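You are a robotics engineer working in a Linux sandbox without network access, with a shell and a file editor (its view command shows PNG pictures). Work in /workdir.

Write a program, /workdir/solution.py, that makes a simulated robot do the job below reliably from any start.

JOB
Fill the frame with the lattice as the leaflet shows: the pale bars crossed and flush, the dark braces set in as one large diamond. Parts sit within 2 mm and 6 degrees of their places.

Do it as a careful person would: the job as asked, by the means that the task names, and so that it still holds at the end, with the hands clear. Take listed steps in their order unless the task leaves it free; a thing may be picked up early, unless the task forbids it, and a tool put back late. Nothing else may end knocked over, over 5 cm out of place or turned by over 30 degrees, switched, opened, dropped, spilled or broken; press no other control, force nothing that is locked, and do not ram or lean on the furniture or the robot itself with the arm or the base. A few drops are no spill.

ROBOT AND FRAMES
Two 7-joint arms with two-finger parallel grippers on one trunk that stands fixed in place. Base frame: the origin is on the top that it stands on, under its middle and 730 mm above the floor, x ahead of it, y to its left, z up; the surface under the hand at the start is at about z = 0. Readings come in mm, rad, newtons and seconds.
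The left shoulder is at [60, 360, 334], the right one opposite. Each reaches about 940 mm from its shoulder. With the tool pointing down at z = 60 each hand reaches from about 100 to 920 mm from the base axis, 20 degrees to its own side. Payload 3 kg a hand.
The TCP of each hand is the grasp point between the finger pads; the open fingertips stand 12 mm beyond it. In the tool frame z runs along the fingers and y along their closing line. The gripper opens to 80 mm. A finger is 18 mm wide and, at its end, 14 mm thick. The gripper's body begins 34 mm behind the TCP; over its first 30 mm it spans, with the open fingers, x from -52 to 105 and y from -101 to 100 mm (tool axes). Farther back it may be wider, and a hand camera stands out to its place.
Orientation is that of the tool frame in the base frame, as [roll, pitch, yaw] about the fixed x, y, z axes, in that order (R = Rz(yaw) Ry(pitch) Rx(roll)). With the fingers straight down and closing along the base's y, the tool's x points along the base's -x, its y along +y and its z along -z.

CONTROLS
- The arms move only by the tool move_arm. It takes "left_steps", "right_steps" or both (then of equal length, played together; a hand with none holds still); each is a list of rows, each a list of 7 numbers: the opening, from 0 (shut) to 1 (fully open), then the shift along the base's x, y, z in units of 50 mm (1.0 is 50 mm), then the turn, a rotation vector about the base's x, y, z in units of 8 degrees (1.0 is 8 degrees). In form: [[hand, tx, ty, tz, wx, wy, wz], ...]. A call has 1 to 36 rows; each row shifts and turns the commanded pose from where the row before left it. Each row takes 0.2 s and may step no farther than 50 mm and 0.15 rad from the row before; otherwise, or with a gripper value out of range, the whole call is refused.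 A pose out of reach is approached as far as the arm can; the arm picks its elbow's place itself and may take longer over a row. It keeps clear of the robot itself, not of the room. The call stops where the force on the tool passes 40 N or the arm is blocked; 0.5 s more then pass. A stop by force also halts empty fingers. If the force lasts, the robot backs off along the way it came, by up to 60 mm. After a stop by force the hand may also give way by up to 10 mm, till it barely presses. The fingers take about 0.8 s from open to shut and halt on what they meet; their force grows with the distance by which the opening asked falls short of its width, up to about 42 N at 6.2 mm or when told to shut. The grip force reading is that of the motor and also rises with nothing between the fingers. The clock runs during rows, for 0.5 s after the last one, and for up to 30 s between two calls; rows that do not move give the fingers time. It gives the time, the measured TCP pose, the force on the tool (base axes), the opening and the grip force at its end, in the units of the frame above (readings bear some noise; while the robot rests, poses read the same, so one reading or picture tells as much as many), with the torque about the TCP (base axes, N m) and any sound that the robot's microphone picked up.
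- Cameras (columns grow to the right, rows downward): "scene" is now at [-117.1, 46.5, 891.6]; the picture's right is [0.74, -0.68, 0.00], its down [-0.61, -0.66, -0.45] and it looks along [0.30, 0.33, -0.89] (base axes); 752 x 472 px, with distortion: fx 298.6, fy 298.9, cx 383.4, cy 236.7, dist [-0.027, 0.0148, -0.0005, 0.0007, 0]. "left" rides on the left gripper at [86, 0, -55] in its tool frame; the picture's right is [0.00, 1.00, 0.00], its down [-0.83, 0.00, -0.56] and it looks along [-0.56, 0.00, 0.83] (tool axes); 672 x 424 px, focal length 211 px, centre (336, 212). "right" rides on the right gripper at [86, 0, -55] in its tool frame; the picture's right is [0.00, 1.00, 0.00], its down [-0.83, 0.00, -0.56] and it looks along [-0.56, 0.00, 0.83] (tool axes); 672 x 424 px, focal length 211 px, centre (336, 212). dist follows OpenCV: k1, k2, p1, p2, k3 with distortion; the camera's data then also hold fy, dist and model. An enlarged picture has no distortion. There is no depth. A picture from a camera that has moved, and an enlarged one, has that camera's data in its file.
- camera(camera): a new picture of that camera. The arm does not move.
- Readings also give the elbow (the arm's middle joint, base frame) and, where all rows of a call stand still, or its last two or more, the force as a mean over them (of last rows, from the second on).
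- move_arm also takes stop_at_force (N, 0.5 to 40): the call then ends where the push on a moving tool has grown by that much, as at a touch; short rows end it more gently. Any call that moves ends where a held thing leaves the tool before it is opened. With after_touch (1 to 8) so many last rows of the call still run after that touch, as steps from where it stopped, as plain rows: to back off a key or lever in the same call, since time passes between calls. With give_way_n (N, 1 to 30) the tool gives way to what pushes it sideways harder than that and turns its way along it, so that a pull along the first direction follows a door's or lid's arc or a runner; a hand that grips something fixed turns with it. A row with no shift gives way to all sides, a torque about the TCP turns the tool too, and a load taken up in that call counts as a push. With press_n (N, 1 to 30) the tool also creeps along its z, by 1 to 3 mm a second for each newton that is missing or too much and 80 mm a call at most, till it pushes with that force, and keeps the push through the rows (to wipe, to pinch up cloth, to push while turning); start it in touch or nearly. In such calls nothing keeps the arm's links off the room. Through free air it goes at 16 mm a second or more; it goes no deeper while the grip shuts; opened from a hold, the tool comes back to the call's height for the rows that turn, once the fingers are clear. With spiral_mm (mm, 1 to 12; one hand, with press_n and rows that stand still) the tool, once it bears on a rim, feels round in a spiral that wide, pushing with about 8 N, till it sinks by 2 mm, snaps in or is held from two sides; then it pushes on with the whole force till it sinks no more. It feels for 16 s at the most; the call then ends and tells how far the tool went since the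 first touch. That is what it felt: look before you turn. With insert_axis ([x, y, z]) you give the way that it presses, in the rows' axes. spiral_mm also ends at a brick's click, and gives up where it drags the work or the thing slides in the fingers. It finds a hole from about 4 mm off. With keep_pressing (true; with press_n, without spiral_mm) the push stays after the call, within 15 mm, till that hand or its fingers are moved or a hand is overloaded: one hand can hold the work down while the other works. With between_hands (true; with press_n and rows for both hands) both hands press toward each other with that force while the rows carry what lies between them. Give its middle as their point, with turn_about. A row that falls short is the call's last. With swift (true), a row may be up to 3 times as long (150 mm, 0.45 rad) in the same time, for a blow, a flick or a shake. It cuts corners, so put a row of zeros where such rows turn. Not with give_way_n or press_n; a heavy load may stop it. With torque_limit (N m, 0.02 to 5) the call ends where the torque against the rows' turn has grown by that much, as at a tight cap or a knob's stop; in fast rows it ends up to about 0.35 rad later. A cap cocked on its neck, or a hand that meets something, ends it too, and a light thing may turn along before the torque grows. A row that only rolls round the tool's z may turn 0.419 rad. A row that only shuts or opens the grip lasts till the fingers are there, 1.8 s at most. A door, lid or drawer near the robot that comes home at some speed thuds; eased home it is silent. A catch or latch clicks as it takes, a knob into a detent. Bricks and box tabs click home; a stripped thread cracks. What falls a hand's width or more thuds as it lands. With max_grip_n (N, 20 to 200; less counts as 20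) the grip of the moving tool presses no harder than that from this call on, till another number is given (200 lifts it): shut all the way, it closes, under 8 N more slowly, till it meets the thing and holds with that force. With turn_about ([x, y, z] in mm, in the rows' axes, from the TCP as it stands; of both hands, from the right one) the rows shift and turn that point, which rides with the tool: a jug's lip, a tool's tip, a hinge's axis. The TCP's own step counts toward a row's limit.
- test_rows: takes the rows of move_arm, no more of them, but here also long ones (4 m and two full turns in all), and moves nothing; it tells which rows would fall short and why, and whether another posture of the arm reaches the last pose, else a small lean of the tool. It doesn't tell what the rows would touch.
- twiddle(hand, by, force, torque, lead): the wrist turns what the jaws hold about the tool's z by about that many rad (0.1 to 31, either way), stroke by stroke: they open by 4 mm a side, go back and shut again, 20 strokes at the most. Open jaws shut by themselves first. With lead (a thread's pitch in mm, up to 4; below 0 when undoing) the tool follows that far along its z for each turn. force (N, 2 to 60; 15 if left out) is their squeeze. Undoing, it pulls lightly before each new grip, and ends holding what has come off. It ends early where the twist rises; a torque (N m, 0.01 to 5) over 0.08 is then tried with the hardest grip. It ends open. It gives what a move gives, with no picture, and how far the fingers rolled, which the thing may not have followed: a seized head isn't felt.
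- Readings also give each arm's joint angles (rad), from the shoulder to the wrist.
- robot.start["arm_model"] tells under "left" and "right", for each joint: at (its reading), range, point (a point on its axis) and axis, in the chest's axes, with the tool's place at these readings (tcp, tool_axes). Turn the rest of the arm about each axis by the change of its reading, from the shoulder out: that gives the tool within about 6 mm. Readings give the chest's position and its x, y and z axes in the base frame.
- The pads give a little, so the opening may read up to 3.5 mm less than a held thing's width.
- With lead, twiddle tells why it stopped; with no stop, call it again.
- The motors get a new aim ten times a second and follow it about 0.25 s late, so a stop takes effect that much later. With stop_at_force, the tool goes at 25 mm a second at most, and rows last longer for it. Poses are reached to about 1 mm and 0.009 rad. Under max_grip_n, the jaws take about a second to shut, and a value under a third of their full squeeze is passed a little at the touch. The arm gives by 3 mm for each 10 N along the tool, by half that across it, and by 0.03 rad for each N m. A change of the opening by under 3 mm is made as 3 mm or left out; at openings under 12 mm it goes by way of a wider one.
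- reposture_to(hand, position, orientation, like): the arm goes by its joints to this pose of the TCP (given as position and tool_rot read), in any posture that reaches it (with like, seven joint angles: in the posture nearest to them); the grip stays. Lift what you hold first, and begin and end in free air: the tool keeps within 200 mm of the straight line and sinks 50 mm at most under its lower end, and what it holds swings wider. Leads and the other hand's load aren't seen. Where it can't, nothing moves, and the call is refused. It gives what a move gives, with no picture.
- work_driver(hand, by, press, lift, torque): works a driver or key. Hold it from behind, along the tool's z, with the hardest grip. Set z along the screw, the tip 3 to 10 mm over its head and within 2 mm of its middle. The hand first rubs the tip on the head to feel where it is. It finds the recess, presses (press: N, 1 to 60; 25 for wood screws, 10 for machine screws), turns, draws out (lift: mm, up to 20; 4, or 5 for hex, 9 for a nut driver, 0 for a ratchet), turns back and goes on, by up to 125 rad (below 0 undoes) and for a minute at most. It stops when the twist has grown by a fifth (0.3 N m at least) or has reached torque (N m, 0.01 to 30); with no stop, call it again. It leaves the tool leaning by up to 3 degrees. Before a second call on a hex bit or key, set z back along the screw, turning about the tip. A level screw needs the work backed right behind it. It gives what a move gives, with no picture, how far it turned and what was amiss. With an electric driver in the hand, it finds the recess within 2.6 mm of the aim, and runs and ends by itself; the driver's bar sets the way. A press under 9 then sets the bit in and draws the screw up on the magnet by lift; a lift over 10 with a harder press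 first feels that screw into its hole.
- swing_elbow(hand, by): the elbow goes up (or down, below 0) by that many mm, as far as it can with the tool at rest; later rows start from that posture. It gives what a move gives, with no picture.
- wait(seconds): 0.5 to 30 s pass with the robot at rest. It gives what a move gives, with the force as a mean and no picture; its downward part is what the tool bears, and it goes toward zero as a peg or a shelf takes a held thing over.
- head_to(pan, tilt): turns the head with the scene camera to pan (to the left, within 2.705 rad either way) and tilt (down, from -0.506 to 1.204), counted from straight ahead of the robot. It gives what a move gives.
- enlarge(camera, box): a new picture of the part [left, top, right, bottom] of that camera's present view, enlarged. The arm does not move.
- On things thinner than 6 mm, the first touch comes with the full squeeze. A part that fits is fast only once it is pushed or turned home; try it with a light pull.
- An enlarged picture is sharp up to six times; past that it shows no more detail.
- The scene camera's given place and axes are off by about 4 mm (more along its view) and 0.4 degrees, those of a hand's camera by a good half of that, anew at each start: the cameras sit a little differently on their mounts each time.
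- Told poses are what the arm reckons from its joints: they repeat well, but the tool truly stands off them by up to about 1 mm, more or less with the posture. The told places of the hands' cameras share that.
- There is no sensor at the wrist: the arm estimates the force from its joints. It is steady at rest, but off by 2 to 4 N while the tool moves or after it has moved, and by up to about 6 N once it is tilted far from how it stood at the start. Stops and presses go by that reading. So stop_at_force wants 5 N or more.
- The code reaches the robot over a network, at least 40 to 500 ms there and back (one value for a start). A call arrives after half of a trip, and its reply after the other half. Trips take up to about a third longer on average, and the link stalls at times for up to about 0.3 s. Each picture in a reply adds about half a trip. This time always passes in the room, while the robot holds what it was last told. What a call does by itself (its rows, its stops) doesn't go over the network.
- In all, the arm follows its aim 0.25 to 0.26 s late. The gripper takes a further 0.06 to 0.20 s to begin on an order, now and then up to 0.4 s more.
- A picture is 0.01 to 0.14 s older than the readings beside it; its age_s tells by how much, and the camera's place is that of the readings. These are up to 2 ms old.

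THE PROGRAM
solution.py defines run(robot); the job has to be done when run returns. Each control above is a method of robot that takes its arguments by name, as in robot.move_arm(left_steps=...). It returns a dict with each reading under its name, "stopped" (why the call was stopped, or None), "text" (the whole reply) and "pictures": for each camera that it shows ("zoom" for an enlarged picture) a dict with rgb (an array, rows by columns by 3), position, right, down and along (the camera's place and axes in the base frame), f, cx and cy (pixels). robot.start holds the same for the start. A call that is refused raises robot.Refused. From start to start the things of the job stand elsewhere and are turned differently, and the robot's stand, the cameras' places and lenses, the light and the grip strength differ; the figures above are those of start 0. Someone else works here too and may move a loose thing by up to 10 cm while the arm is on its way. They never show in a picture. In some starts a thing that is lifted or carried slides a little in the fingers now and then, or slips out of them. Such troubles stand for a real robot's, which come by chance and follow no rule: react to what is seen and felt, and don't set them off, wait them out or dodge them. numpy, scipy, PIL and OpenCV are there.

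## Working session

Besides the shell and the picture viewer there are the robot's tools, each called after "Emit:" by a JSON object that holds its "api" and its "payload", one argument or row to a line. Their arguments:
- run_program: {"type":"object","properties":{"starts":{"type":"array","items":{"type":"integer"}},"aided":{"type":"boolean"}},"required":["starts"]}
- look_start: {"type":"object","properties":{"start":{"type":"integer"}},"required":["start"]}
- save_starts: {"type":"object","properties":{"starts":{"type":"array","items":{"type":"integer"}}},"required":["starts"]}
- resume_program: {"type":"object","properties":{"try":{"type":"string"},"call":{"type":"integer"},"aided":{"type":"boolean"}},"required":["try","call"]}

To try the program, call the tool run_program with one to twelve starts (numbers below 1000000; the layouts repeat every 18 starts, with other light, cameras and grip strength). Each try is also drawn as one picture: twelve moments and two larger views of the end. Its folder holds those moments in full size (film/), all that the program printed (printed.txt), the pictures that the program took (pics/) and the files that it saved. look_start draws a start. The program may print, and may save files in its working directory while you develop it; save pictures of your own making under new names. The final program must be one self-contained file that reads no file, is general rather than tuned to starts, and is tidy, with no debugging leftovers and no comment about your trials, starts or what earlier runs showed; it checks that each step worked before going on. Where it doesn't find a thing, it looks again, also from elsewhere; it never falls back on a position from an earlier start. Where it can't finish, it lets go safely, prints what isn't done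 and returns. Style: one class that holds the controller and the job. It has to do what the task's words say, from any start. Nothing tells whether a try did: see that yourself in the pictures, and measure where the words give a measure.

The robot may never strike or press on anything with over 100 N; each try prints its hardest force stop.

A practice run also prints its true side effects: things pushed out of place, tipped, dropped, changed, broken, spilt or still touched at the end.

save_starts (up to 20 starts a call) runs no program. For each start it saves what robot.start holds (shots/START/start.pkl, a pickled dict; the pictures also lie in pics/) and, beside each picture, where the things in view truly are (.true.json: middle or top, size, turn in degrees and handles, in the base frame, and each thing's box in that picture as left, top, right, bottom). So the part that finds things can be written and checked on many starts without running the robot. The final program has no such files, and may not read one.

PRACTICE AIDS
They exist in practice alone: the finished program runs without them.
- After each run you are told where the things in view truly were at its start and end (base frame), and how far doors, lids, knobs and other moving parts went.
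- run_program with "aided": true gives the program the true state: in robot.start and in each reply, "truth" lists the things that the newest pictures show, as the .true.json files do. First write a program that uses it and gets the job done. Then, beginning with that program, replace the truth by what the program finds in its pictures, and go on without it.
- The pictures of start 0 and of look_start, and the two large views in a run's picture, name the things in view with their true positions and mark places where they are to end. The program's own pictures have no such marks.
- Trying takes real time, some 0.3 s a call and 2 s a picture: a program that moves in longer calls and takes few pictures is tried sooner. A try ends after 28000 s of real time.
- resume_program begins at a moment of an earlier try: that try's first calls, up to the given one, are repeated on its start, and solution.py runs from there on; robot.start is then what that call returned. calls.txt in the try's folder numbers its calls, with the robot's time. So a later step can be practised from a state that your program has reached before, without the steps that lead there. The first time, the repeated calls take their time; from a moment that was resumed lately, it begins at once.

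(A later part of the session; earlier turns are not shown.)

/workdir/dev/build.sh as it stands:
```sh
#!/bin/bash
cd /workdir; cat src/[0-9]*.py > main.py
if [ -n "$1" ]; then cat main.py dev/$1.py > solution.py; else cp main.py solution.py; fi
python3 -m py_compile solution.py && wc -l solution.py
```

```bash
cd /workdir && cat src/50_map.py src/55_survey.py src/60_plan.py
```

```text
    # ------------------------------------------------------- what is in the way

    @staticmethod
    def heights(raster, points):
        cell = np.clip(np.rint(points[..., :2] - MAP_CORNER).astype(int), 0, np.array(MAP_SIZE) - 1)
        return raster[cell[..., 1], cell[..., 0]]

    @staticmethod
    def stamp(raster, points, top):
        """Raise a height map to top over the outline of these points."""
        hull = cv2.convexHull(np.int32(np.rint(points[:, :2] - MAP_CORNER)))
        x, y, width, height = cv2.boundingRect(hull)
        patch = raster[max(y, 0):y + height, max(x, 0):x + width]
        mask = cv2.fillConvexPoly(np.zeros(patch.shape, np.uint8), hull - [max(x, 0), max(y, 0)], 1)
        np.maximum(patch, mask * top, out=patch, casting="unsafe")

    def draw_ground(self):
        """Draw the height map of everything but the loose parts, at a pixel a millimetre."""
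        y, x = np.mgrid[:MAP_SIZE[1], :MAP_SIZE[0]].astype(np.float32) + MAP_CORNER[::-1, None, None]
        into = inverse(self.frame)
        ahead, aside = (into[k, 0] * x + into[k, 1] * y + into[k, 3] for k in (0, 1))
        foot = self.leaflet_foot[np.clip(aside + 700, 0, len(self.leaflet_foot) - 1).astype(int)]
        ground = np.where(ahead >= foot, np.minimum((ahead - foot) * LEAFLET_SLOPE + 3, LEAFLET_Z), 0)
        ground[np.abs(aside) > BENCH_HALF] = LEAFLET_Z
        ground[ahead > WALL] = WALL_Z
        for arm in self.arms.values():
            ground[np.hypot(x - arm.base[0], y - arm.base[1]) < FOOT] = FOOT_Z
        self.foreign = np.uint8(ground > 0)
        for x0, x1, y0, y1, top in [BOARD, *FITTINGS, (-OUTER, OUTER, -OUTER, OUTER, TOP_Z)]:
            ground[(ahead >= x0) & (ahead <= x1) & (aside >= y0) & (aside <= y1)] = top
        ground[np.maximum(np.abs(ahead), np.abs(aside)) < INNER] = FLOOR_Z
        self.ground = np.float32(ground)
        for place in self.places:
            if place.done:
                self.stamp(self.ground, carry(self.frame @ place.pose, self.corners(place.kind)), TOP_Z)
        self.draw_parts()

    def draw_parts(self):
        """Add the loose parts, with a tight margin for the fingers and a wide one for the rest of the hand."""
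        self.solid = self.ground.copy()
        for part in self.parts:
            ends = np.linspace(-0.5, 0.5, 9 if abs(part.pose[2, 0]) > 0.03 else 2) * LENGTH[part.kind]
            for piece in itertools.pairwise(ends):
                corners = self.corners(part.kind)
                corners = carry(part.pose, np.c_[np.clip(corners[:, 0], *piece), corners[:, 1:]])
                self.stamp(self.solid, corners, corners[:, 2].max())
        self.tight, self.wide = (cv2.dilate(self.solid, np.ones((size, size), np.uint8)) for size in (3, 9))
        self.stamp(self.wide, carry(self.frame, grid((-OUTER, OUTER), (-OUTER, OUTER), [0])), TOP_Z)
        for arm in self.arms.values():
            cv2.circle(self.wide, np.int32(arm.base - MAP_CORNER).tolist(), FOOT_ROOM, FOOT_Z, cv2.FILLED)

    def take_off_map(self, part):
        self.parts = [other for other in self.parts if other is not part]
        self.draw_parts()

    @staticmethod
    def hand_shape():
        """Points on the shut fingers, and on the hand's body with its camera and the wrist."""
        finger = np.concatenate([grid(np.linspace(-PAD_HALF, PAD_HALF, 5), np.linspace(0.01, thick, 4), [z])
                                 for z, thick in ((TIP, 14), (4, 16.5), (-8, 20.5), (-22, 25))])
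        body = [grid(xs, np.linspace(-101, 101, 18), [z])
                for xs, z in (((-15, -5, 5, 15), -34), ((-27, 27), -60), ((-31, 31), -100))]
        body += [grid([x], (-14, 0, 14), [z]) for x, z in ((97, -49), (109, -70), (86, -56), (74, -63), (50, -70))]
        body += [grid((-52, -41, -30), np.linspace(-35, 35, 7), (-45, -83))]
        body += [carry(turn(z=angle), grid([55], [0], (-110, -160, -210, -260))) for angle in range(0, 360, 30)]
        return np.r_[finger, finger * [1, -1, 1]], np.concatenate(body)

    def fingers(self, gaps):
        return self.finger_points + np.sign(self.finger_points) * [0, 0.5, 0] * np.reshape(gaps, (-1, 1, 1))

    def sunk(self, raster, poses, points):
        """For each pose, how deep the deepest of its points lies in a height map."""
        points = carry(poses, points)
        return (self.heights(raster, points) - points[..., 2]).max(axis=-1)

    def footprint(self, kind, flat, margin=0.0):
        """Points over a part's underside, in axes that have z up however it lies."""
        half, side, below = LENGTH[kind] / 2, (TALL if flat else THICK) / 2, (THICK if flat else TALL) / 2
        return grid(*(np.linspace(-size, size, int(size / 2) + 2) for size in (half + margin / 2, side + margin)), [-below])

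    def lift_needed(self, hand, poses):
        points, held = np.r_[self.fingers(self.gap[hand])[0], self.body_points], self.held[hand]
        if held:
            points = np.r_[points, carry(held.seat, self.footprint(held.kind, held.flat))]
        return np.maximum(self.sunk(self.wide, poses, points) + 15, 0)

    # -------------------------------------------------------------- looking round

    def look_from(self, place, turns, box=None):
        """A picture with a hand's camera at or near this place, by the arm and the turn of the tool that suit best."""
        ways = list(itertools.product(turns, (0, 45, 90)))
        poses = np.array([shift(*place) @ shift(out) @ spin @ DOWN @ shift(*-CAMERA[:3, 3]) for spin, out in ways])
        options = [(strain + 0.3 * self.parked[hand] + 0.03 * k + ways[k][1] / 30, hand, poses[k])
                   for hand in HANDS for k, strain in enumerate(self.reach(hand, poses, self.gap[hand], 0.0)[1] / 2)]
        for cost, hand, pose in sorted(options, key=lambda option: option[0])[:4]:
            if cost < np.inf and self.travel(hand, pose):
                return self.photo(hand, box)
        return None

    def find_frame(self):
        """Look for the frame from high above, from one place after another."""
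        for place in ((300, 100, 500), (330, 300, 450), (330, -150, 450), (360, 500, 450), (330, -400, 450)):
            view = self.look_from(place, [turn(y=15), turn(z=-45) @ turn(y=15), turn(z=45) @ turn(y=15)])
            frame = view and self.spot_frame(view)
            if frame is not None:
                self.frame, self.overview, self.parts = frame, view, []
                return self.draw_ground()
        raise Surprise("the frame is nowhere to be seen")

    def calibrate(self, hand):
        """Look at the frame with the wrist turned four ways, to learn the camera's seat and colours."""
        bearing, radius = self.to_polar(hand, (self.frame @ DOWN)[None])[0, :2]
        for height in (200, 230):
            poses = [self.from_polar(hand, bearing, np.clip(radius, 350, 720), height, twist) for twist in (-120, -40, 40, 120)]
            views = [self.photo(hand, [126, 0, 546, 265]) for pose in poses if self.travel(hand, pose)]
            if len(views) > 2 and self.fit_mount(views):
                self.learn_tint(views[1])
                return
        raise Surprise(f"the {hand} camera does not make out the frame")

    def survey(self):
        """Look along the whole board, and closely where a part was in doubt, and find the loose parts.

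        Each survey looks from other places than the last. The plainest parts are found first, as others may lie on them.
        """
        stagger, height = (1, -1)[self.surveys % 2], 260 + 25 * (self.surveys % 3)
        self.surveys += 1
        turns = [turn(z=yaw) @ turn(y=19) for yaw in (-90, 90)]
        spots = carry(self.frame, np.array([(27 - 30 * stagger * (-1) ** k, 120 * k - 420, height) for k in range(8)]))
        shots = [(spot, turns) for spot in spots]
        shots += [((min(x, 450) - 25, y + aside, 200), turns + [turn(y=19)]) for x, y in self.doubts[-2:] for aside in (-50, 50)]
        shots.sort(key=lambda shot: shot[0][1], reverse=self.parked["right"])
        views = [view for view in (self.look_from(*shot, WIDE) for shot in shots) if view]
        self.check_frame([view for view in views if length(view.told[:2, 3] - self.frame[:2, 3]) < 120])
        self.find_leaflets(views + [self.overview])
        self.parts, self.doubts = [], []
        self.draw_ground()
        for least, kind in itertools.product((0.7, 0.45), LENGTH):
            self.parts += self.find_parts(views, kind, least)
            self.draw_parts()

    def misfits(self, view, frame, places):
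        """For each of these filled places, how much floor shows in it or is hidden beside it; nan if out of view."""
        green = self.colours(view)[0] < -0.05
        bodies = [self.region(view, frame @ place.pose, self.corners(place.kind)) for place in places]
        floor, opening = (self.region(view, frame, grid((-INNER, INNER), (-INNER, INNER), [z])) for z in (FLOOR_Z, TOP_Z))
        bare = ndimage.binary_erosion(floor & opening & ~np.any(bodies, axis=0), iterations=2)
        for body in bodies:
            core, beside = ndimage.binary_erosion(body), ndimage.binary_dilation(body, iterations=9) & bare
            in_view = core.any() and beside.any() and body[1:-1, 1:-1].sum() == body.sum()
            yield green[core].mean() + (~green)[beside].mean() if in_view else math.nan

    def check_frame(self, views):
        """Keep up with the frame, should it have slid, and put it back, should it have ridden up.

        A part that is in is doubted where it looks wrong in all views.
        """
        seen = []
        for view in views:
            guess = self.spot_frame(view)
            if guess is None or length(guess[:2, 3] - self.frame[:2, 3]) < 16:
                guess = self.frame
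            frame = self.fit_frame(view, guess, (5, 5, 3, 1, 1, 2), (24, 12, 6, 3))
            seen += [(view, frame)] * (frame is not None)
        if not seen:
            self.overview = None
            raise Surprise("the frame is not where it was")
        off = np.median([unscrew(inverse(self.frame) @ frame) for _, frame in seen], axis=0)
        self.note("frame", off)
        if off[2] > RAISED and self.reseats < 8:
            self.reseats += 1
            self.reseat(self.frame @ screw(off))
            raise Surprise("the frame had ridden up on its cleats")
        if length(off * [1, 1, 0, 0, 0, 2]) > 2:
            self.frame = levelled(self.frame @ screw(off))
        filled = [place for place in self.places if place.done]
        for place, *misfits in zip(filled, *(self.misfits(view, frame, filled) for view, frame in seen)):
            self.note("check", place.kind, np.fmin.reduce(misfits) > 0.12, misfits)
            place.doubted = np.fmin.reduce(misfits) > 0.3

    def inspect(self):
        """Look at the finished lattice from two sides."""
        turns = [turn(z=yaw) @ turn(y=19) for yaw in (-90, 90)]
        views = [self.look_from(spot, turns, WIDE) for spot in carry(self.frame, grid([0], (-30, 30), [240]))]
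        self.check_frame([view for view in views if view])

    # ------------------------------------------------------------------ planning

    @staticmethod
    def seat(pose):
        """A part's pose turned about its length so that z is up, however it lies."""
        return max((pose @ turn(x=angle) for angle in (0, 90, 180, 270)), key=lambda turned: turned[2, 2])

    @staticmethod
    def grip_table(kind, flat):
        """All the ways to take a part from above, as tool poses in its seat's axes.

        With a skewed approach, the shutting fingers turn the part into the grip. A brace can also be taken by its ends,
        but a flat one only so that a corner of each point lies well on a pad.
        """
        width, height = (TALL, THICK) if flat else (THICK, TALL)
        depth = THICK - 0.7 if flat else 12.0 if kind == "bar" else 7.0
        spots = (0, 23, 46, 69, 84) if kind == "bar" else (0, 13, 19)
        rows = []
        for pitch, flip, play in itertools.product((0, -10, 10, -18, 18, -25, 25, -35, 35, -45, 45), (0, 180), (13.0, 7.0)):
            lean = math.radians(pitch)
            tips = shift(z=height / 2 - depth + PAD_HALF * abs(math.sin(lean))) @ turn(z=flip) @ turn(y=pitch) @ DOWN
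            tool, cost = tips @ shift(z=-TIP), (pitch / 25) ** 2 + (1.0 if play < 10 else 0.0)
            for spot, skew in itertools.product({*spots, *(-spot for spot in spots)}, (0, -25, 25, -45, 45)):
                twist = math.radians(abs(skew))
                gap = width / math.cos(twist) + 2 * (PAD_HALF + depth * abs(math.tan(lean))) * math.tan(twist) + play
                grip = shift(spot) @ tool
                off_centre = abs(spot) / LENGTH[kind]
                rows.append((shift(spot) @ turn(z=skew) @ tool, grip, gap, width, abs(skew),
                             cost + 16 * off_centre ** 2 + abs(skew) / 8))
            for aside in (0.0, -4.0, 4.0) if kind == "brace" else ():
                lowest = PAD_HALF * np.clip(pitch / (10 if flat else 30), -1, 1) * math.cos(lean) * (-1 if flip else 1)
                grip = turn(z=90) @ shift(aside * (1 if flat or pitch == 0 else 0.5) - lowest) @ tool
                corner_on_pad = (TALL / 2 - CHAMFER + aside * np.sign(lowest)) * abs(math.tan(lean)) < 1.6
                if corner_on_pad or not flat:
                    rows.append((grip, grip, LENGTH[kind] + play, LENGTH[kind], 0.0, cost + 2 + abs(aside) / 3))
        names = ("approach", "grip", "gap", "width", "skew", "cost")
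        table = SimpleNamespace(**{name: np.array(column) for name, column in zip(names, zip(*rows))})
        table.slack = 1.2 if flat else depth - 4.0
        return table

    def reach(self, hand, tools, gaps, slack):
        """Tool poses raised till the fingers clear all things, and their costs.

        The cost is infinite where that takes more than slack, where the body is in the way, or out of reach.
        """
        rise = np.maximum(self.sunk(self.tight, tools, self.fingers(gaps)) + 0.6, 0)
        tools = tools.copy()
        tools[:, 2, 3] += rise
        good = (rise <= slack) & (self.sunk(self.wide, tools, self.body_points) < -2)
        for other, pose in self.refused:
            if other == hand:
                good &= length((tools - pose)[:, :3] * [70, 70, 70, 1], axis=(1, 2)) > 30
        cost = np.full(len(tools), np.inf)
        if good.any():
            radius = length(tools[good, :2, 3] - self.arms[hand].base, axis=1)
            hardest = tools[good]
            hardest[radius < EASY_RADIUS, 2, 3] += HOVER
            cost[good] = 2 * self.posture(hand, hardest)[1] + (radius / 600) ** 3
        return tools, cost, rise

    def insertions(self, hand, places, grips):
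        """For each grip, the cheapest way to one of these places: its cost, the place, and the part's seat there."""
        kind = places[0].kind
        tips = carry(grips, np.array([[0, 0, TIP]]))[:, 0]
        upright = (np.abs(grips[:, 1, 1]) > 0.99) & (grips[:, 2, 2] < -0.87)
        near_end = LENGTH[kind] / 2 - tips[:, 0] * np.sign(grips[:, 0, 0])
        fit = upright & (np.abs(tips[:, 0]) < (75 if kind == "bar" else 8)) & (near_end < 85)
        ways = [(place, self.frame @ self.seat(place.pose) @ turn(z=yaw)) for place in places for yaw in (0, 180)]
        costs = np.full((len(ways), len(grips)), np.inf)
        for k, (place, seat) in enumerate(ways if fit.any() else []):
            under = carry(seat, self.footprint(kind, False))
            if (self.heights(self.solid, under) <= self.heights(self.ground, under)).all():
                costs[k, fit] = self.reach(hand, seat @ grips[fit], 15.0, 1.0 if kind == "bar" else 10.0)[1] + place.tries
        return costs.min(axis=0), [ways[k] for k in costs.argmin(axis=0)]

    @staticmethod
    def taking_spots(kind, grips):
        """For grips on a flat part, where along it the other hand can take it over; nan where it can't."""
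        away = -np.sign(grips[:, 0, 2])
        spots = carry(grips, np.array([[0, 0, TIP]]))[:, 0, 0] - away * (27 if kind == "brace" else 45)
        leaning = (np.abs(np.abs(grips[:, 0, 2]) - 0.42) < 0.08) & (np.abs(grips[:, 1, 1]) > 0.99)
        return np.where(leaning & (np.abs(spots) < LENGTH[kind] / 2 - 11), spots, math.nan)

    def onward(self, hand, places, flat):
        """For each grip of the table, the cost of what is still to do once a part is held so."""
        table = self.grips[places[0].kind, flat]
        if flat:
            return np.where(np.isnan(self.taking_spots(places[0].kind, table.grip)), RELAY, 0) + HAND_OVER + RELAY
        cost = np.full(len(table.cost), RELAY)
        square = table.skew == 0
        cost[square] = np.minimum(self.insertions(hand, places, table.grip[square])[0], RELAY)
        return cost

    @staticmethod
    def suits(part, place):
        """Whether a part, loose or held, can go to a place as it is or once it is stood up."""
        return part.kind == place.kind and (part.kind == "brace" or part.pose[2, 2] * place.pose[2, 2] > -0.7)

    def grasps(self, hand, part, rows=slice(None)):
        """Tool poses that take a part where it is with these rows of the grip table, their costs, and their rise."""
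        flat = self.lies_flat(part.pose)
        table, seat = self.grips[part.kind, flat], self.seat(part.pose)
        tools, cost, rise = self.reach(hand, seat @ table.approach[rows], table.gap[rows], table.slack)
        turned = tools @ inverse(table.grip[rows])
        swept = self.sunk(self.ground, turned, self.footprint(part.kind, flat)) + rise
        shut = self.sunk(self.ground, tools, self.fingers(table.width[rows] + 2))
        cost[(shut > 0) | (table.skew[rows] > 0) & (swept > 1.5)] = np.inf
        return tools, cost + table.cost[rows] + rise / 2, rise

    def in_the_way(self, part):
        """Whether a part lies in or on the frame, or on top of another part."""
        line = carry(part.pose, grid(np.linspace(-0.5, 0.5, 60) * LENGTH[part.kind], [0], [0]))
        if np.abs(carry(inverse(self.frame), line)[:, :2]).max(axis=1).min() < INNER + 8:
            return True
        for other in self.parts:
            local = carry(inverse(self.seat(other.pose)), line)
            reach = np.array([LENGTH[other.kind], TALL if self.lies_flat(other.pose) else THICK]) / 2
            if ((np.abs(local[:, :2]) < reach).all(axis=1) & (local[:, 2] > 3)).any():
                return True
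        return False

    def plan(self, parts, places):
        """The cheapest grasp of one of these parts, with a view to these places; None if there is none."""
        plans = []
        for hand, flat in itertools.product(HANDS, {self.lies_flat(part.pose) for part in parts}):
            onward = self.onward(hand, places, flat)
            for part in parts:
                if self.lies_flat(part.pose) == flat:
                    _, cost, rise = self.grasps(hand, part)
                    cost += np.where(rise > 3, np.maximum(onward, RELAY), onward)
                    row = int(np.argmin(cost))
                    plans.append(SimpleNamespace(cost=cost[row] + 10 * part.tries, hand=hand, part=part, row=row))
        return min((plan for plan in plans if plan.cost < np.inf), key=lambda plan: plan.cost, default=None)

    def free_seats(self, kind, flat):
        """Seats on bare, level board or table, with room round them for the fingers."""
        spots = carry(self.frame, grid(np.arange(-200, 150, 25), np.arange(-500, 501, 25), [0]))
        spots = spots[np.abs(carry(inverse(self.frame), spots)[:, :2]).max(axis=1) > OUTER]
        spots[:, 2] = self.heights(self.ground, spots)
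        spots = spots[(spots[:, 2] <= BOARD_Z) & (self.heights(self.wide, spots) == spots[:, 2])]
        seats = np.tile([turn(z=yaw) for yaw in range(0, 360, 30)], (len(spots), 1, 1))
        seats[:, :3, 3] = np.repeat(spots, 12, axis=0) + [0, 0, (THICK if flat else TALL) / 2]
        under = carry(seats, self.footprint(kind, flat, 8.0))
        level = (self.heights(self.wide, under) < under[..., 2] + 0.1) & (self.heights(self.ground, under) > under[..., 2] - 0.1)
        return seats[level.all(axis=1)]

    def prospects(self, seats, places, flat, count):
        """For each seat, the cost of taking a part from there to one of the places, by the best so many grips."""
        table, best = self.grips[places[0].kind, flat], np.full(len(seats), 1000.0)
        for hand in HANDS:
            ahead = self.onward(hand, places, flat) + table.cost
            ahead[(table.skew > 0) | (table.gap < table.width + 10)] = np.inf
            for row in np.argsort(ahead)[:count]:
                best = np.minimum(best, self.reach(hand, seats @ table.approach[row], table.gap[row], 1.2)[1] + ahead[row])
        return best

    def resting_place(self, hand, places):
        """The tool pose that sets the held part down where it is best taken on from; None if there is none."""
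        held = self.held[hand]
        seats = self.free_seats(held.kind, held.flat)
        tools, cost, rise = self.reach(hand, seats @ inverse(held.seat), held.width + 12, 10.0)
        cost += length(seats[:, :2, 3] - self.aim[hand][:2, 3], axis=1) / 200 + 10 * rise
        good = np.flatnonzero(cost < np.inf)
        if len(good) == 0:
            return None
        good = good[::1 + len(good) // 500]
        return tools[good[np.argmin(cost[good] + self.prospects(seats[good], places, held.flat, 4))]]

    def meeting(self, giver, place):
        """Tool poses for the giver and the taker of the flat part in hand, so that it ends standing as place needs."""
        held, taker = self.held[giver], HANDS[giver == "left"]
        grip = inverse(held.seat)
        spot, away = self.taking_spots(held.kind, grip[None])[0], -np.sign(grip[0, 2])
        if np.isnan(spot):
            return None
        rolls = [roll for roll in (90, -90) if held.kind == "brace" or (turn(x=-roll) @ held.pose)[2, 2] * place.pose[2, 2] > 0]
        options = []
        for roll, yaw, tilt, x, y in itertools.product(rolls, range(0, 360, 20), (35, 45, 55), (300, 360, 420), (-150, -75, 0, 75, 150)):
            seat = shift(x, y, 110) @ turn(z=yaw) @ turn(x=-math.copysign(tilt, roll))
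            taken = turn(x=roll) @ shift(spot, 0, 0.5) @ turn(z=90 + 90 * away) @ turn(y=25) @ DOWN @ shift(z=-TIP)
            options.append((seat @ grip, seat @ taken, roll))
        gives, takes, rolls = (np.array(column) for column in zip(*options))
        apart = (takes - gives)[:, 1, 2] * np.sign(self.arms[giver].base[1])
        over_frame = np.abs(carry(inverse(self.frame), gives[:, :3, 3])[:, :2]).max(axis=1) < OUTER + 40
        cost = self.reach(giver, gives, 30.0, 0.0)[1] + self.reach(taker, takes, 24.0, 0.0)[1] - 2 * apart + 3 * over_frame
        best = np.argmin(np.where(apart > 0.5, cost, np.inf))
        return (gives[best], takes[best], rolls[best]) if cost[best] < np.inf and apart[best] > 0.5 else None

    @staticmethod
    def touches(spot):
        """Tool poses that set the shut fingertips on a spot, turned and leaning in all ways, and the costs of the leans."""
        ways = grid(range(0, 360, 15), (0, -10, 10, -18, 18, -30, 30, -42, 42))
        poses = [spot @ turn(z=yaw) @ turn(y=pitch) @ DOWN @ shift(PAD_HALF * np.sign(pitch), 0, -TIP) for yaw, pitch in ways]
        return np.array(poses), (ways[:, 1] / 18) ** 2

    def slide(self, part, places):
        """The hand and its two poses that drag a part under the shut fingertips to where a grip can take it.

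        Where no single drag does that, it is dragged towards the middle of the bench.
        The part must be off the map. It follows the fingers only part of the way.
        """
        kind, flat, seat = part.kind, self.lies_flat(part.pose), self.seat(part.pose)
        ways = np.array([(far * math.cos(angle), far * math.sin(angle), 0, 0, 0, spin) for far in (8, 16, 30, 60, 110)
                         for angle in np.arange(16) * math.pi / 8 + math.radians(heading(self.frame[:2, 0]))
                         for spin in np.array([0, -1, 1, -2, 2, -4, 4]) * 700 / LENGTH[kind]])

        def dragged(way):
            return shift(*seat[:3, 3]) @ screw(way) @ shift(*-seat[:3, 3])

        foot = self.footprint(kind, flat, -2.0)
        paths = np.array([[dragged(way * share) @ seat for share in (0.2, 0.4, 0.65, 0.85, 1.0)] for way in ways])
        free = self.sunk(self.tight, paths, foot).max(axis=1) < max(self.sunk(self.tight, seat, foot), 0) + 1.5
        if not free.any():
            return None
        ways = ways[free]
        costs = self.prospects(paths[free, 2], places, flat, 130) + length(ways, axis=1) / 20
        costs += (costs > 1000) * length(paths[free, 2, :2, 3] - [300, 0], axis=1) / 5
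        spots = grid(np.array([0, -0.2, 0.2, -0.38, 0.38]) * LENGTH[kind], (0, -4, 4), [(THICK if flat else TALL) / 2])
        touches, awkward = (np.concatenate(column) for column in zip(*(self.touches(seat @ shift(*spot)) for spot in spots)))
        awkward += length(touches[:, :2, 3] - seat[:2, 3], axis=1) * 4 / LENGTH[kind]
        starts = {hand: self.reach(hand, touches, 0.0, 1.0)[1] + awkward for hand in HANDS}
        for way in ways[np.argsort(costs)[:15]]:
            totals = np.array([starts[hand] + self.reach(hand, dragged(way) @ touches, 0.0, 1.0)[1] for hand in HANDS])
            arm, row = np.unravel_index(np.argmin(totals), totals.shape)
            if totals[arm, row] < np.inf:
                return HANDS[arm], touches[row], dragged(way) @ touches[row]
        return None
```

```bash
cd /workdir && cat src/70_skills.py src/80_job.py src/99_tail.py
```

```text
    # ------------------------------------------------------------------ handling

    def lower(self, hand, pose, force, step=4.0):
        """Go down to a pose gently; gives by how much a touch ended it early."""
        self.move(hand, [pose], step=step, stop_at_force=force)
        return self.tool(hand)[2, 3] - pose[2, 3] if self.state["stopped"] else 0.0

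    def lift(self, hand, height=HOVER):
        top = shift(z=height) @ self.aim[hand]
        for _ in range(2):
            if self.move(hand, [shift(z=min(6, top[2, 3] - self.aim[hand][2, 3])) @ self.aim[hand], top], step=12.0):
                return

    def ease_into(self, hand, pose):
        """Come to a pose from a little way off, since the arm leaves out very small moves."""
        return self.move(hand, [shift(z=4) @ pose @ turn(1, 1, 1), pose], step=12.0)

    def look_at(self, hand, part):
        """Refine a part's pose from just above it; False where it is not there, or not lying as was thought."""
        spread = (5, 0.05, 5, 0.05, 4, 0.05) if self.lies_flat(part.pose) else (5, 5, 0.05, 0.05, 0.05, 4)
        slides = np.arange(-24, 25, 8) if part.kind == "bar" else [0]
        view = self.photo(hand, WIDE)
        pose, share = max((self.fit_lengthwise(part.kind, part.pose, slides, [view], spread, reaches)
                           for reaches in ((6, 3, 1.5, 1), (2, 1))), key=lambda fit: fit[1])
        off = unscrew(inverse(part.pose) @ pose)
        self.note("look", part.kind, off, share)
        if share < 0.4 or length(off[:3] * [0.2 if part.kind == "bar" else 1, 1, 1]) > 6:
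            return False
        part.pose = pose
        self.draw_parts()
        return True

    def pick(self, plan):
        """Take the planned part and lift it; False where the plan has to be made anew."""
        hand, part, row = plan.hand, plan.part, [plan.row]
        flat = self.lies_flat(part.pose)
        table = self.grips[part.kind, flat]
        self.gap[hand] = table.gap[plan.row]
        (pose,), *_ = self.grasps(hand, part, row)
        if not self.travel(hand, shift(z=HOVER) @ pose, then=[pose]):
            return False
        part.tries += 1
        if not self.look_at(hand, part):
            self.doubts.append(part.pose[:2, 3])
            raise Surprise(f"a {part.kind} is not where it was")
        (pose,), (cost,), _ = self.grasps(hand, part, row)
        if cost == np.inf:
            part.tries -= 0.7
            return False
        self.ease_into(hand, shift(z=22) @ pose)
        if self.lower(hand, pose, 8) > 2.5:
            raise Surprise(f"the fingers met something above a {part.kind}")
        self.set_gap(hand, 0.0, 20 if table.width[plan.row] > TALL else 200)
        nominal = inverse(table.grip[plan.row])
        seat = self.seat(part.pose)
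        slid = unscrew(inverse(self.tool(hand)) @ seat @ table.approach[plan.row])
        self.held[hand] = SimpleNamespace(kind=part.kind, flat=flat, width=table.width[plan.row], pose=inverse(seat) @ part.pose,
                                          seat=screw(slid * [1, 0, 1, 0, 1, 0]) @ nominal, square=table.skew[plan.row] == 0)
        self.take_off_map(part)
        self.check_hold(hand)
        self.lift(hand)
        return True

    def let_go(self, hand, gap):
        self.held[hand] = None
        self.set_gap(hand, gap)

    def set_down(self, hand, places):
        """Stand or lay the held part on a free spot, where it can be taken with a better grip.

        A bar that is the wrong way up for these places is tipped over onto its face.
        """
        held = self.held[hand]
        for _ in range(4):
            pose = self.resting_place(hand, places)
            if pose is not None and self.travel(hand, shift(z=HOVER) @ pose, then=[pose]):
                break
        else:
            raise Surprise(f"there is no way to set down a {held.kind}")
        if not self.suits(held, places[0]):
            self.move(hand, [shift(z=12) @ pose @ held.seat @ turn(x=22) @ inverse(held.seat)], step=12.0, stop_at_force=10)
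            self.let_go(hand, 44.0)
            raise Surprise("a bar had to be laid down")
        self.move(hand, [shift(z=12) @ pose], step=12.0, stop_at_force=10)
        early = self.lower(hand, shift(z=-4) @ pose, 6) - 4
        self.let_go(hand, held.width + 12)
        self.lift(hand)
        if early > 6:
            raise Surprise(f"a {held.kind} was set down on something")
        line = levelled(pose @ held.seat)
        seat = line @ shift(z=self.heights(self.ground, line[:3, 3]) + (THICK if held.flat else TALL) / 2)
        self.parts.append(SimpleNamespace(kind=held.kind, pose=seat @ held.pose, tries=0))
        self.draw_parts()

    def hand_over(self, giver, place):
        """Pass a flat part to the other hand, which takes it by its faces; gives the hand that then holds it."""
        held, taker = self.held[giver], HANDS[giver == "left"]
        for _ in range(4):
            meeting = self.meeting(giver, place)
            if meeting is None:
                break
            give, take, roll = meeting
            self.gap[taker] = 24.0
            if not self.travel(giver, give) or not self.travel(taker, take @ shift(z=-90), then=[take], alone=False):
                continue
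            if not self.move(taker, [take @ shift(z=-25), take], step=10.0, stop_at_force=8):
                self.move(taker, [take @ shift(z=-90)])
                break
            self.set_gap(taker, 0.0)
            if not 2 < self.state[taker + "_finger_gap"] < THICK + 2:
                self.set_gap(taker, 24.0)
                self.move(taker, [take @ shift(z=-90)])
                break
            seat = inverse(take) @ give @ held.seat @ turn(x=roll)
            self.held[taker] = SimpleNamespace(kind=held.kind, flat=False, width=THICK, seat=seat,
                                               pose=turn(x=-roll) @ held.pose, square=False)
            self.let_go(giver, 30.0)
            self.move(giver, [give @ shift(z=-20), give @ shift(z=-90)], step=15.0)
            return taker
        return giver

    def rub(self, hand, start, moves):
        """Set the shut fingertips on a thing and draw it along under a light push; False where the arm can't."""
        self.gap[hand] = 0.0
        if not self.travel(hand, shift(z=HOVER) @ start, then=[start, moves[-1] @ start]):
            return False
        self.lower(hand, shift(z=6) @ start, 8)
        self.lower(hand, shift(z=-8) @ start, 5, step=1.0)
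        touch = self.aim[hand]
        way = [move @ touch for move in moves]
        step = 3.0 if length(way[-1][:3, 3] - touch[:3, 3]) > 25 else 1.2
        self.move(hand, [touch] * 5 + way, step, press_n=7, insert_axis=[0, 0, -1])
        self.aim[hand], self.readings[hand] = self.tool(hand), 0
        self.note("rub", touch[2, 3] - start[2, 3], self.tool(hand)[:3, 3] - way[-1][:3, 3], self.state[hand + "_force"])
        self.lift(hand)
        return True

    def rub_highest(self, spots, moves):
        """Rub on the highest of these spots that is handy."""
        options = []
        for hand, spot in itertools.product(HANDS, spots):
            starts, cost = self.touches(shift(*spot))
            cost += self.reach(hand, starts, 0.0, 1.0)[1] + self.reach(hand, moves[-1] @ starts, 0.0, 1.0)[1]
            options.append((cost.min() - 2 * spot[2] + 3 * self.parked[hand], hand, starts[cost.argmin()]))
        for cost, hand, start in sorted(options, key=lambda option: option[0])[:6]:
            if cost < np.inf and self.rub(hand, start, moves):
                return

    def drag(self, parts, places):
        """Drag one of these parts, which no grip can take, out into the open; False where there is no way."""
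        for part in parts:
            self.take_off_map(part)
            for _ in range(4):
                hand, start, end = self.slide(part, places) or (None,) * 3
                if hand is None:
                    break
                if self.rub(hand, start, [end @ inverse(start)]):
                    self.doubts.append(end[:2, 3])
                    self.survey()
                    return True
            self.parts.append(part)
            self.draw_parts()
        return False

    def reseat(self, frame):
        """Draw the frame, which has ridden up on its cleats, back by its high side, and on downhill against the others."""
        back = shift(*6 * frame[:2, 2] / length(frame[:2, 2])) @ self.frame @ inverse(levelled(frame))
        self.rub_highest(carry(frame, RIM + [0, 0, TOP_Z]), [back])

    def coax(self, place, proud, sweep):
        """Rub the higher half of a bar that has caught towards its low end and from side to side, till it drops in."""
        seat, side = levelled(self.frame @ place.pose), math.copysign(1, proud[1] - proud[0])
        along = side * np.array([0.37, 0.12]) * LENGTH["bar"]
        spots = np.c_[along, [0, 0], TOP_Z + np.mean(proud) + along * (proud[1] - proud[0]) / (0.74 * LENGTH["bar"])]
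        moves = [seat @ shift(x * side, y) @ inverse(seat) for x, y in ((-6, 0), (-8, sweep), (-11, -sweep), (-13, 0))]
        self.rub_highest(carry(seat, spots), moves)

    def measure(self, hand, target):
        """From above its place: the frame's pose, and the held part's seat in the hand, out of one picture.

        The part is held back a little, so that its end shows against the floor.
        """
        held = self.held[hand]
        for back in (18, 45, -5) if held.kind == "bar" else (6, 14, -2):
            self.ease_into(hand, target @ shift(-np.sign(held.seat[0, 0]) * back, 0, TALL + 5) @ inverse(held.seat))
            view = self.photo(hand, AHEAD)
            frame = self.fit_frame(view, self.frame, (3, 3, 0.5, 0.1, 0.1, 1), (30, 15, 8, 4))
            pose, share = self.fit_lengthwise(held.kind, view.tool @ held.seat, (0, -5, 5, -10, 10, -16, 16, -22, 22), [view],
                                              (3, 0.5, 0.2, 0.3, 0.1, 0.4), (3.5, 1.5, 0.8, 0.5), fingers=view.tool)
            end = grid(np.sign(held.seat[0, 0]) * (LENGTH[held.kind] / 2 + np.array([-2.5, 2.5])), [0], (-7, 7))
            within, beyond = np.fmin(*self.sample(view, self.likeness(view, "held"), carry(pose, end)).reshape(2, 2).T)
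            self.note("measure", frame is not None and unscrew(inverse(self.frame) @ frame), unscrew(inverse(view.tool @ held.seat) @ pose), within - beyond, share)
            if frame is not None and share > 0.35 and within - beyond > 0.1:
                held.seat = inverse(view.tool) @ pose
                return frame
        raise Surprise(f"the {held.kind} in the hand, or the frame, is not to be made out")

    def beside(self, hand, target):
        """The tool pose that rests the held part on top of the frame beside its place, on the side with more room."""
        held = self.held[hand]
        sides = [target @ shift(0, side * (12 if held.kind == "bar" else 7), TALL) for side in (-1, 1)]
        return max(sides, key=lambda side: min(length(side[:2, 3] - arm.base) for arm in self.arms.values())) @ inverse(held.seat)

    def level(self, hand, target):
        """Rest the held part on top of the frame, so that it comes to sit level in the fingers."""
        held, beside = self.held[hand], self.beside(hand, target)
        self.move(hand, [shift(z=max(14, self.aim[hand][2, 3] - beside[2, 3])) @ beside, shift(z=14) @ beside], step=12.0)
        self.lower(hand, shift(z=-16) @ beside, 16, step=3.0)
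        rest = self.tool(hand) @ held.seat
        self.note("level", rest[2, 3] - TOP_Z - TALL / 2, self.state[hand + "_force"])
        if abs(rest[2, 3] - TOP_Z - TALL / 2) > 7:
            raise Surprise("the top of the frame is not where it should be")
        held.seat = inverse(self.tool(hand)) @ levelled(rest) @ shift(z=TOP_Z + TALL / 2)

    def enter(self, hand, target, upper):
        """Lower the held part into its place, as deep as leaves the fingers room to open; False where it catches.

        One end goes in first, and is then slid up to the wall before it, so that the other end clears its own.
        An upper bar that has entered at all stays in, since it may be wedged and would take the frame along.
        """
        held = self.held[hand]
        rise = self.reach(hand, (target @ inverse(held.seat))[None], 15.0, 10.0)[2][0]
        proud = rise + min(rise, 0.8)
        dip = math.degrees(6.2 / LENGTH[held.kind])
        steps = [(-1.3, TALL + 6, dip), (-1.3, TALL - 0.5, dip), (1.2, TALL - 0.5, dip), (1.2, TALL - 3.5, 0),
                 (0.2, max(TALL - 6, proud), 0), (0.2, proud, 0)]
        ways = [np.array([target @ shift(end * along, 0, up - TALL / 2) @ turn(y=end * angle) @ shift(z=TALL / 2)
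                          @ inverse(held.seat) for along, up, angle in steps])
                for end in np.sign(held.seat[0, 0]) * np.array([1, -1, 0])]
        poses = next((way for way in ways if self.reach(hand, way[1:2], held.width, 0.0)[1][0] < np.inf), ways[-1])
        self.ease_into(hand, poses[0])
        self.move(hand, poses[1:], step=2.0, stop_at_force=14)
        early = self.tool(hand)[2, 3] - poses[-1][2, 3]
        self.note("insert", early, unscrew(inverse(poses[-1]) @ self.tool(hand)), self.state[hand + "_force"], proud)
        return early < TALL - 2 if upper else early < 1.6 and self.state[hand + "_force"][2] < 6.5

    def insert(self, hand, places):
        """Set the held part into one of these places and press it flush; False where this grip does not allow that."""
        held = self.held[hand]
        (cost,), ((place, target),) = self.insertions(hand, places, inverse(held.seat)[None])
        if cost == np.inf or held.flat or not held.square or not self.suits(held, place):
            return False
        pose = target @ inverse(held.seat)
        (end,), *_ = self.reach(hand, pose[None], 15.0, 10.0)
        if not self.travel(hand, shift(z=HOVER) @ pose, then=[self.beside(hand, target), end]):
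            return False
        place.tries += 1
        inside = inverse(self.frame) @ target
        for _ in range(3):
            self.level(hand, target)
            target = self.measure(hand, target) @ inside
            if self.enter(hand, target, upper=place.step == 3):
                self.let_go(hand, 15.0)
                self.lift(hand, 30)
                self.press(place, FLUSH)
                return True
            self.lift(hand, 30)
        raise Surprise(f"a {held.kind} does not go into its place")

    def push(self, spots, force):
        """Push with shut fingertips on the first handy one of these spots of the lattice, and then on the rim nearby.

        Gives how much higher than the rim the spot feels, and the rim than it should.
        """
        options = []
        for hand, (rank, spot) in itertools.product(HANDS, enumerate(spots)):
            touches, cost = self.touches(self.frame @ shift(*spot[:2], TOP_Z))
            cost += self.reach(hand, touches, 0.0, 1.0)[1] + 6 * rank + 10 * self.parked[hand]
            cost += np.abs(self.to_polar(hand, touches) - self.to_polar(hand, self.aim[hand][None]))[:, 3] / 60
            ways = (RIM - spot)[:, :2] @ self.frame[:2, :2].T
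            for row in np.argsort(cost)[:12]:
                seconds = np.array([shift(*way) @ touches[row] for way in ways])
                total = cost[row] + self.reach(hand, seconds, 0.0, 1.0)[1] + length(ways, axis=1) / 30
                options.append((total.min(), hand, [touches[row], seconds[total.argmin()]]))
        for cost, hand, pair in sorted(options, key=lambda option: option[0])[:30]:
            self.gap[hand] = 0.0
            if cost < np.inf and self.travel(hand, shift(z=24) @ pair[0], then=[shift(z=-6) @ pose for pose in pair]):
                heights = []
                for touch in pair:
                    self.move(hand, [shift(z=24) @ touch, shift(z=20) @ touch], step=12.0)
                    if not self.lower(hand, shift(z=2) @ touch, force, step=1.5):
                        self.lower(hand, shift(z=-11) @ touch, force, step=0.5)
                    heights.append(self.tool(hand)[2, 3])
                    self.lift(hand, 24)
                self.note("press", heights[0] - heights[1], heights[1] - pair[1][2, 3], hand, cost, pair[0][:2, 3], pair[1][:2, 3])
                return heights[0] - heights[1], heights[1] - pair[1][2, 3]
        raise Surprise("no finger can get at the lattice")

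    def press(self, place, tolerance):
        """Push a part home and feel whether it is flush: a bar on both halves, a brace on its middle.

        What has gone in but sticks is coaxed and pushed harder.
        """
        place.done = place.doubted = False
        shares = np.array([0.37, 0.12, -0.12]) * LENGTH[place.kind]
        halves = [carry(levelled(place.pose), grid(side * shares, [0], [0])) for side in (-1, 1)]
        checks = halves if place.kind == "bar" else [[place.pose[:3, 3]]]
        proud, rim = zip(*(self.push(spots, 10) for spots in checks))
        for sweep in (4, 6, 8) if place.kind == "bar" else [0]:
            if max(proud) > tolerance and min(proud) < TALL - 4:
                if place.kind == "bar":
                    self.coax(place, proud, sweep)
                for spots in halves if place.kind == "brace" else ():
                    self.push(spots, 20)
                proud, rim = zip(*(self.push(spots, 20) for spots in checks))
        if np.abs(proud).max() > tolerance:
            raise Surprise(f"a {place.kind} is not flush")
        place.done = True
        self.draw_ground()
        if max(rim) > RAISED:
            raise Surprise("the frame feels too high")

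    def press_fallen(self, places):
        """Press home a loose part that already stands in one of these places; False where there is none."""
        for part, place in itertools.product(self.parts, places):
            off = inverse(self.frame @ place.pose) @ part.pose
            entered = abs(off[2, 3]) + abs(off[2, 0]) * LENGTH[part.kind] / 2 < (9 if part.kind == "bar" else 13)
            in_place = entered and length(off[:2, 3]) < 3 and abs(off[0, 0]) > 0.99 and abs(off[2, 2]) > 0.97
            if in_place and self.suits(part, place) and place.pressed < 2:
                place.pressed += 1
                self.take_off_map(part)
                self.press(place, FLUSH + 0.6)
                return True
        return False

    # ------------------------------------------------------------------- the job

    def tasks(self, missing):
        """What to try next, as parts with the places of one step: first what lies in the way, then what is due.

        Flat bars are kept for when too few stand the right way up, and the others for when there is none else.
        """
        for part in [part for part in self.parts if self.in_the_way(part)]:
            places = [place for place in missing if self.suits(part, place)] or missing
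            yield [part], [place for place in places if place.step == places[0].step]
        due = [place for place in missing if place.step == missing[0].step]
        alike = [part for part in self.parts if part.kind == due[0].kind]
        suited = [part for part in alike if self.suits(part, due[0])]
        standing = [part for part in suited if not self.lies_flat(part.pose)]
        if len(standing) >= len(due):
            yield standing, due
        yield suited or alike * (len(alike) == sum(place.kind == due[0].kind for place in missing)), due

    def advance(self, missing):
        """Bring one part into its place, or a step nearer to that."""
        if self.press_fallen(missing):
            return
        for parts, places in self.tasks(missing):
            plan = self.plan(parts, places)
            self.note("plan", plan and (plan.hand, plan.part.kind, unscrew(plan.part.pose), plan.row, plan.cost))
            if plan and self.pick(plan):
                hand = self.hand_over(plan.hand, places[0]) if self.held[plan.hand].flat else plan.hand
                if places[0] is not missing[0] or not self.insert(hand, places):
                    self.set_down(hand, places)
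            if plan or self.drag(parts, places):
                return
        raise Surprise(f"no {missing[0].kind} is within reach")

    def free_hands(self):
        """Put down whatever is held, on a free spot or else right where it is, and lift the hands off the work."""
        for hand in HANDS:
            held = self.held[hand]
            if held:
                try:
                    self.lift(hand)
                    self.set_down(hand, [place for place in self.places if self.suits(held, place)])
                except Surprise:
                    if self.held[hand]:
                        self.lower(hand, shift(z=-self.aim[hand][2, 3]) @ self.aim[hand], 6)
                        self.let_go(hand, held.width + 12)
            if not self.parked[hand] and self.aim[hand][2, 3] < 200:
                if self.state[hand + "_finger_gap"] > max(2, self.gap[hand] + 2):
                    self.set_gap(hand, min(self.state[hand + "_finger_gap"] + 10, FULL_GAP))
                self.lift(hand)

    def look_round(self):
        """Find the frame, unless it is known, and then the parts."""
        self.free_hands()
        uncalibrated = [hand for hand in HANDS if hand not in self.tint]
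        if self.overview is None or uncalibrated:
            for hand in HANDS:
                self.park(hand)
            self.find_frame()
            for hand in uncalibrated:
                self.calibrate(hand)
        self.survey()

    def work(self):
        """Do the leaflet's steps in their order, and look round anew after each surprise."""
        idle, fewest, informed, inspected = 0, len(self.places), False, False
        while idle < PATIENCE:
            missing = [place for place in self.places if not place.done]
            doubted = [place for place in self.places if place.doubted]
            idle, fewest = (0, len(missing)) if len(missing) < fewest else (idle + 1, fewest)
            try:
                if not informed:
                    self.look_round()
                    informed = True
                elif doubted and not any(self.in_the_way(part) for part in self.parts):
                    self.press(doubted[0], FLUSH + 0.6)
                elif missing:
                    self.advance(missing)
                elif inspected:
                    return
                else:
                    self.inspect()
                    inspected = True
            except Exception as trouble:
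                print(f"Looking again: {trouble}.")
                informed = inspected = False

    def run(self):
        try:
            self.work()
        finally:
            with contextlib.suppress(Surprise, self.robot.Refused):
                self.free_hands()
                for hand in HANDS:
                    self.park(hand)
        missing = [place.kind for place in self.places if not place.done]
        print(f"Not done: {missing.count('bar')} bars and {missing.count('brace')} braces are not in." if missing else "Done.")

def run(robot):
    LatticeJob(robot).run()
```

```bash
cd /workdir && cat dev/h_log.py && dev/build.sh h_log && cp main.py dev/main_039.py && cat dev/odd.sh dev/lg.sh
```

```text
import pickle, builtins, traceback, time as _time
np.set_printoptions(suppress=True,precision=1,linewidth=200)
_log=open("log.txt","w")
def print(*a,**k):
    builtins.print(*a,file=_log,flush=True)
    e=__import__('sys').exc_info()[1]
    if e is not None and not isinstance(e,Surprise) and str(a[0]).startswith('Looking'): builtins.print('Traceback',traceback.format_exc()[-900:],file=_log,flush=True); builtins.print('EXC',repr(e)[:200])
    if a and str(a[0]).startswith(("Done","Not done","Traceback")): builtins.print(*a)
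class Dev(LatticeJob):
    n=0; truth=[]
    def note(self,*v):
        if v[0] in LENGTH or v[0]=='check' and not v[2]: return
        def f(x):
            if isinstance(x,(float,np.floating)): return '%.2f'%x
            if isinstance(x,(tuple,list)): return '('+' '.join(f(y) for y in x)+')'
            if isinstance(x,np.ndarray): return '['+' '.join('%.1f'%y for y in x.ravel())+']'
            return str(x)
        print('%4.0f #%d'%(self.state['time'],self.n),*[f(x) for x in v])
    def photo(self,hand,box=None):
        r=self.robot.camera(camera=hand) if box is None else self.robot.enlarge(camera=hand,box=box)
        p=list(r['pictures'].values())[0]; self.n+=1; self.truth=r.get('truth') or []
        ok,jpg=cv2.imencode('.png',p['rgb'])
        pickle.dump(dict(hand=hand,pic={**p,'rgb':None},png=jpg,truth=r.get('truth'),tool=self.tool(hand),
             job={k:getattr(self,k) for k in ('frame','parts','leaflet_foot','mount','tint','held','places')}),open('v%03d.pkl'%self.n,'wb'))
        return self.as_view(hand,p,self.tool(hand))
    def near(self,P):
        T=[t for t in self.truth if t['name'] in('notched bar','pointed brace')]
        if T:
            t=min(T,key=lambda t:length(t['centre']-P)); return (np.array(t['centre'])-P,t['yaw'],t['tilt'])
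    def measure(self,hand,t):
        r=super().measure(hand,t)
        if self.truth: self.note('   truth-held',self.near((self.tool(hand)@self.held[hand].seat)[:3,3]))
        return r
    def survey(self):
        super().survey(); self.note('survey',[sum(p.kind==k for p in self.parts) for k in LENGTH],unscrew(self.frame))
    def travel(self,hand,goal,*a,**k):
        r=super().travel(hand,goal,*a,**k)
        if not r: self.note('REFUSED',hand,unscrew(goal))
        return r
    def move(self,hand,poses,*a,**k):
        r=super().move(hand,poses,*a,**k)
        if not r: self.note('   stop',hand,str(self.state['stopped']).replace('the force on the tool','F').replace('stopped in ','')[:150 if 'force on' not in str(self.state['stopped']) else 34],self.tool(hand)[:3,3]-poses[-1][:3,3],self.state[hand+'_force'])
        return r
    def set_down(self,hand,places):
        super().set_down(hand,places); self.note('set_down',hand,self.parts[-1].pose[:3,3])
    def hand_over(self,giver,place):
        r=super().hand_over(giver,place); self.note('hand_over',giver,r); return r
def run(robot):
    try: Dev(robot).run()
    except Exception: print(traceback.format_exc())
1634 solution.py
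#!/bin/bash
# odd lines of a run: dev/odd.sh run starts...
r=$1; shift
for s in "$@"; do echo == $s; dev/lg.sh $r $s | awk '/Looking|Trace|Error|REFUSED|lost|survey|hand_over|set_down|passed|blocked|None/ || ($3=="insert" && $4>1.2) || ($3=="press" && ($4>0.9||$4<-0.9)) || ($3=="look" && $NF<0.7) || ($3=="measure" && $NF<0.75) || ($3=="level" && ($4>2||$4<-2))' | cut -c1-${W:-125} | head -${N:-40}; done
#!/bin/bash
# compact log: dev/lg.sh run start
grep -v -e "truth-held" -e " check " -e "changed" runs/$1_start$2/log.txt | sed -e 's/-0\.0\b/0/g; s/ 0\.0\b/ 0/g; s/stopped in row//; s/the force on the tool//' | cut -c1-220
```

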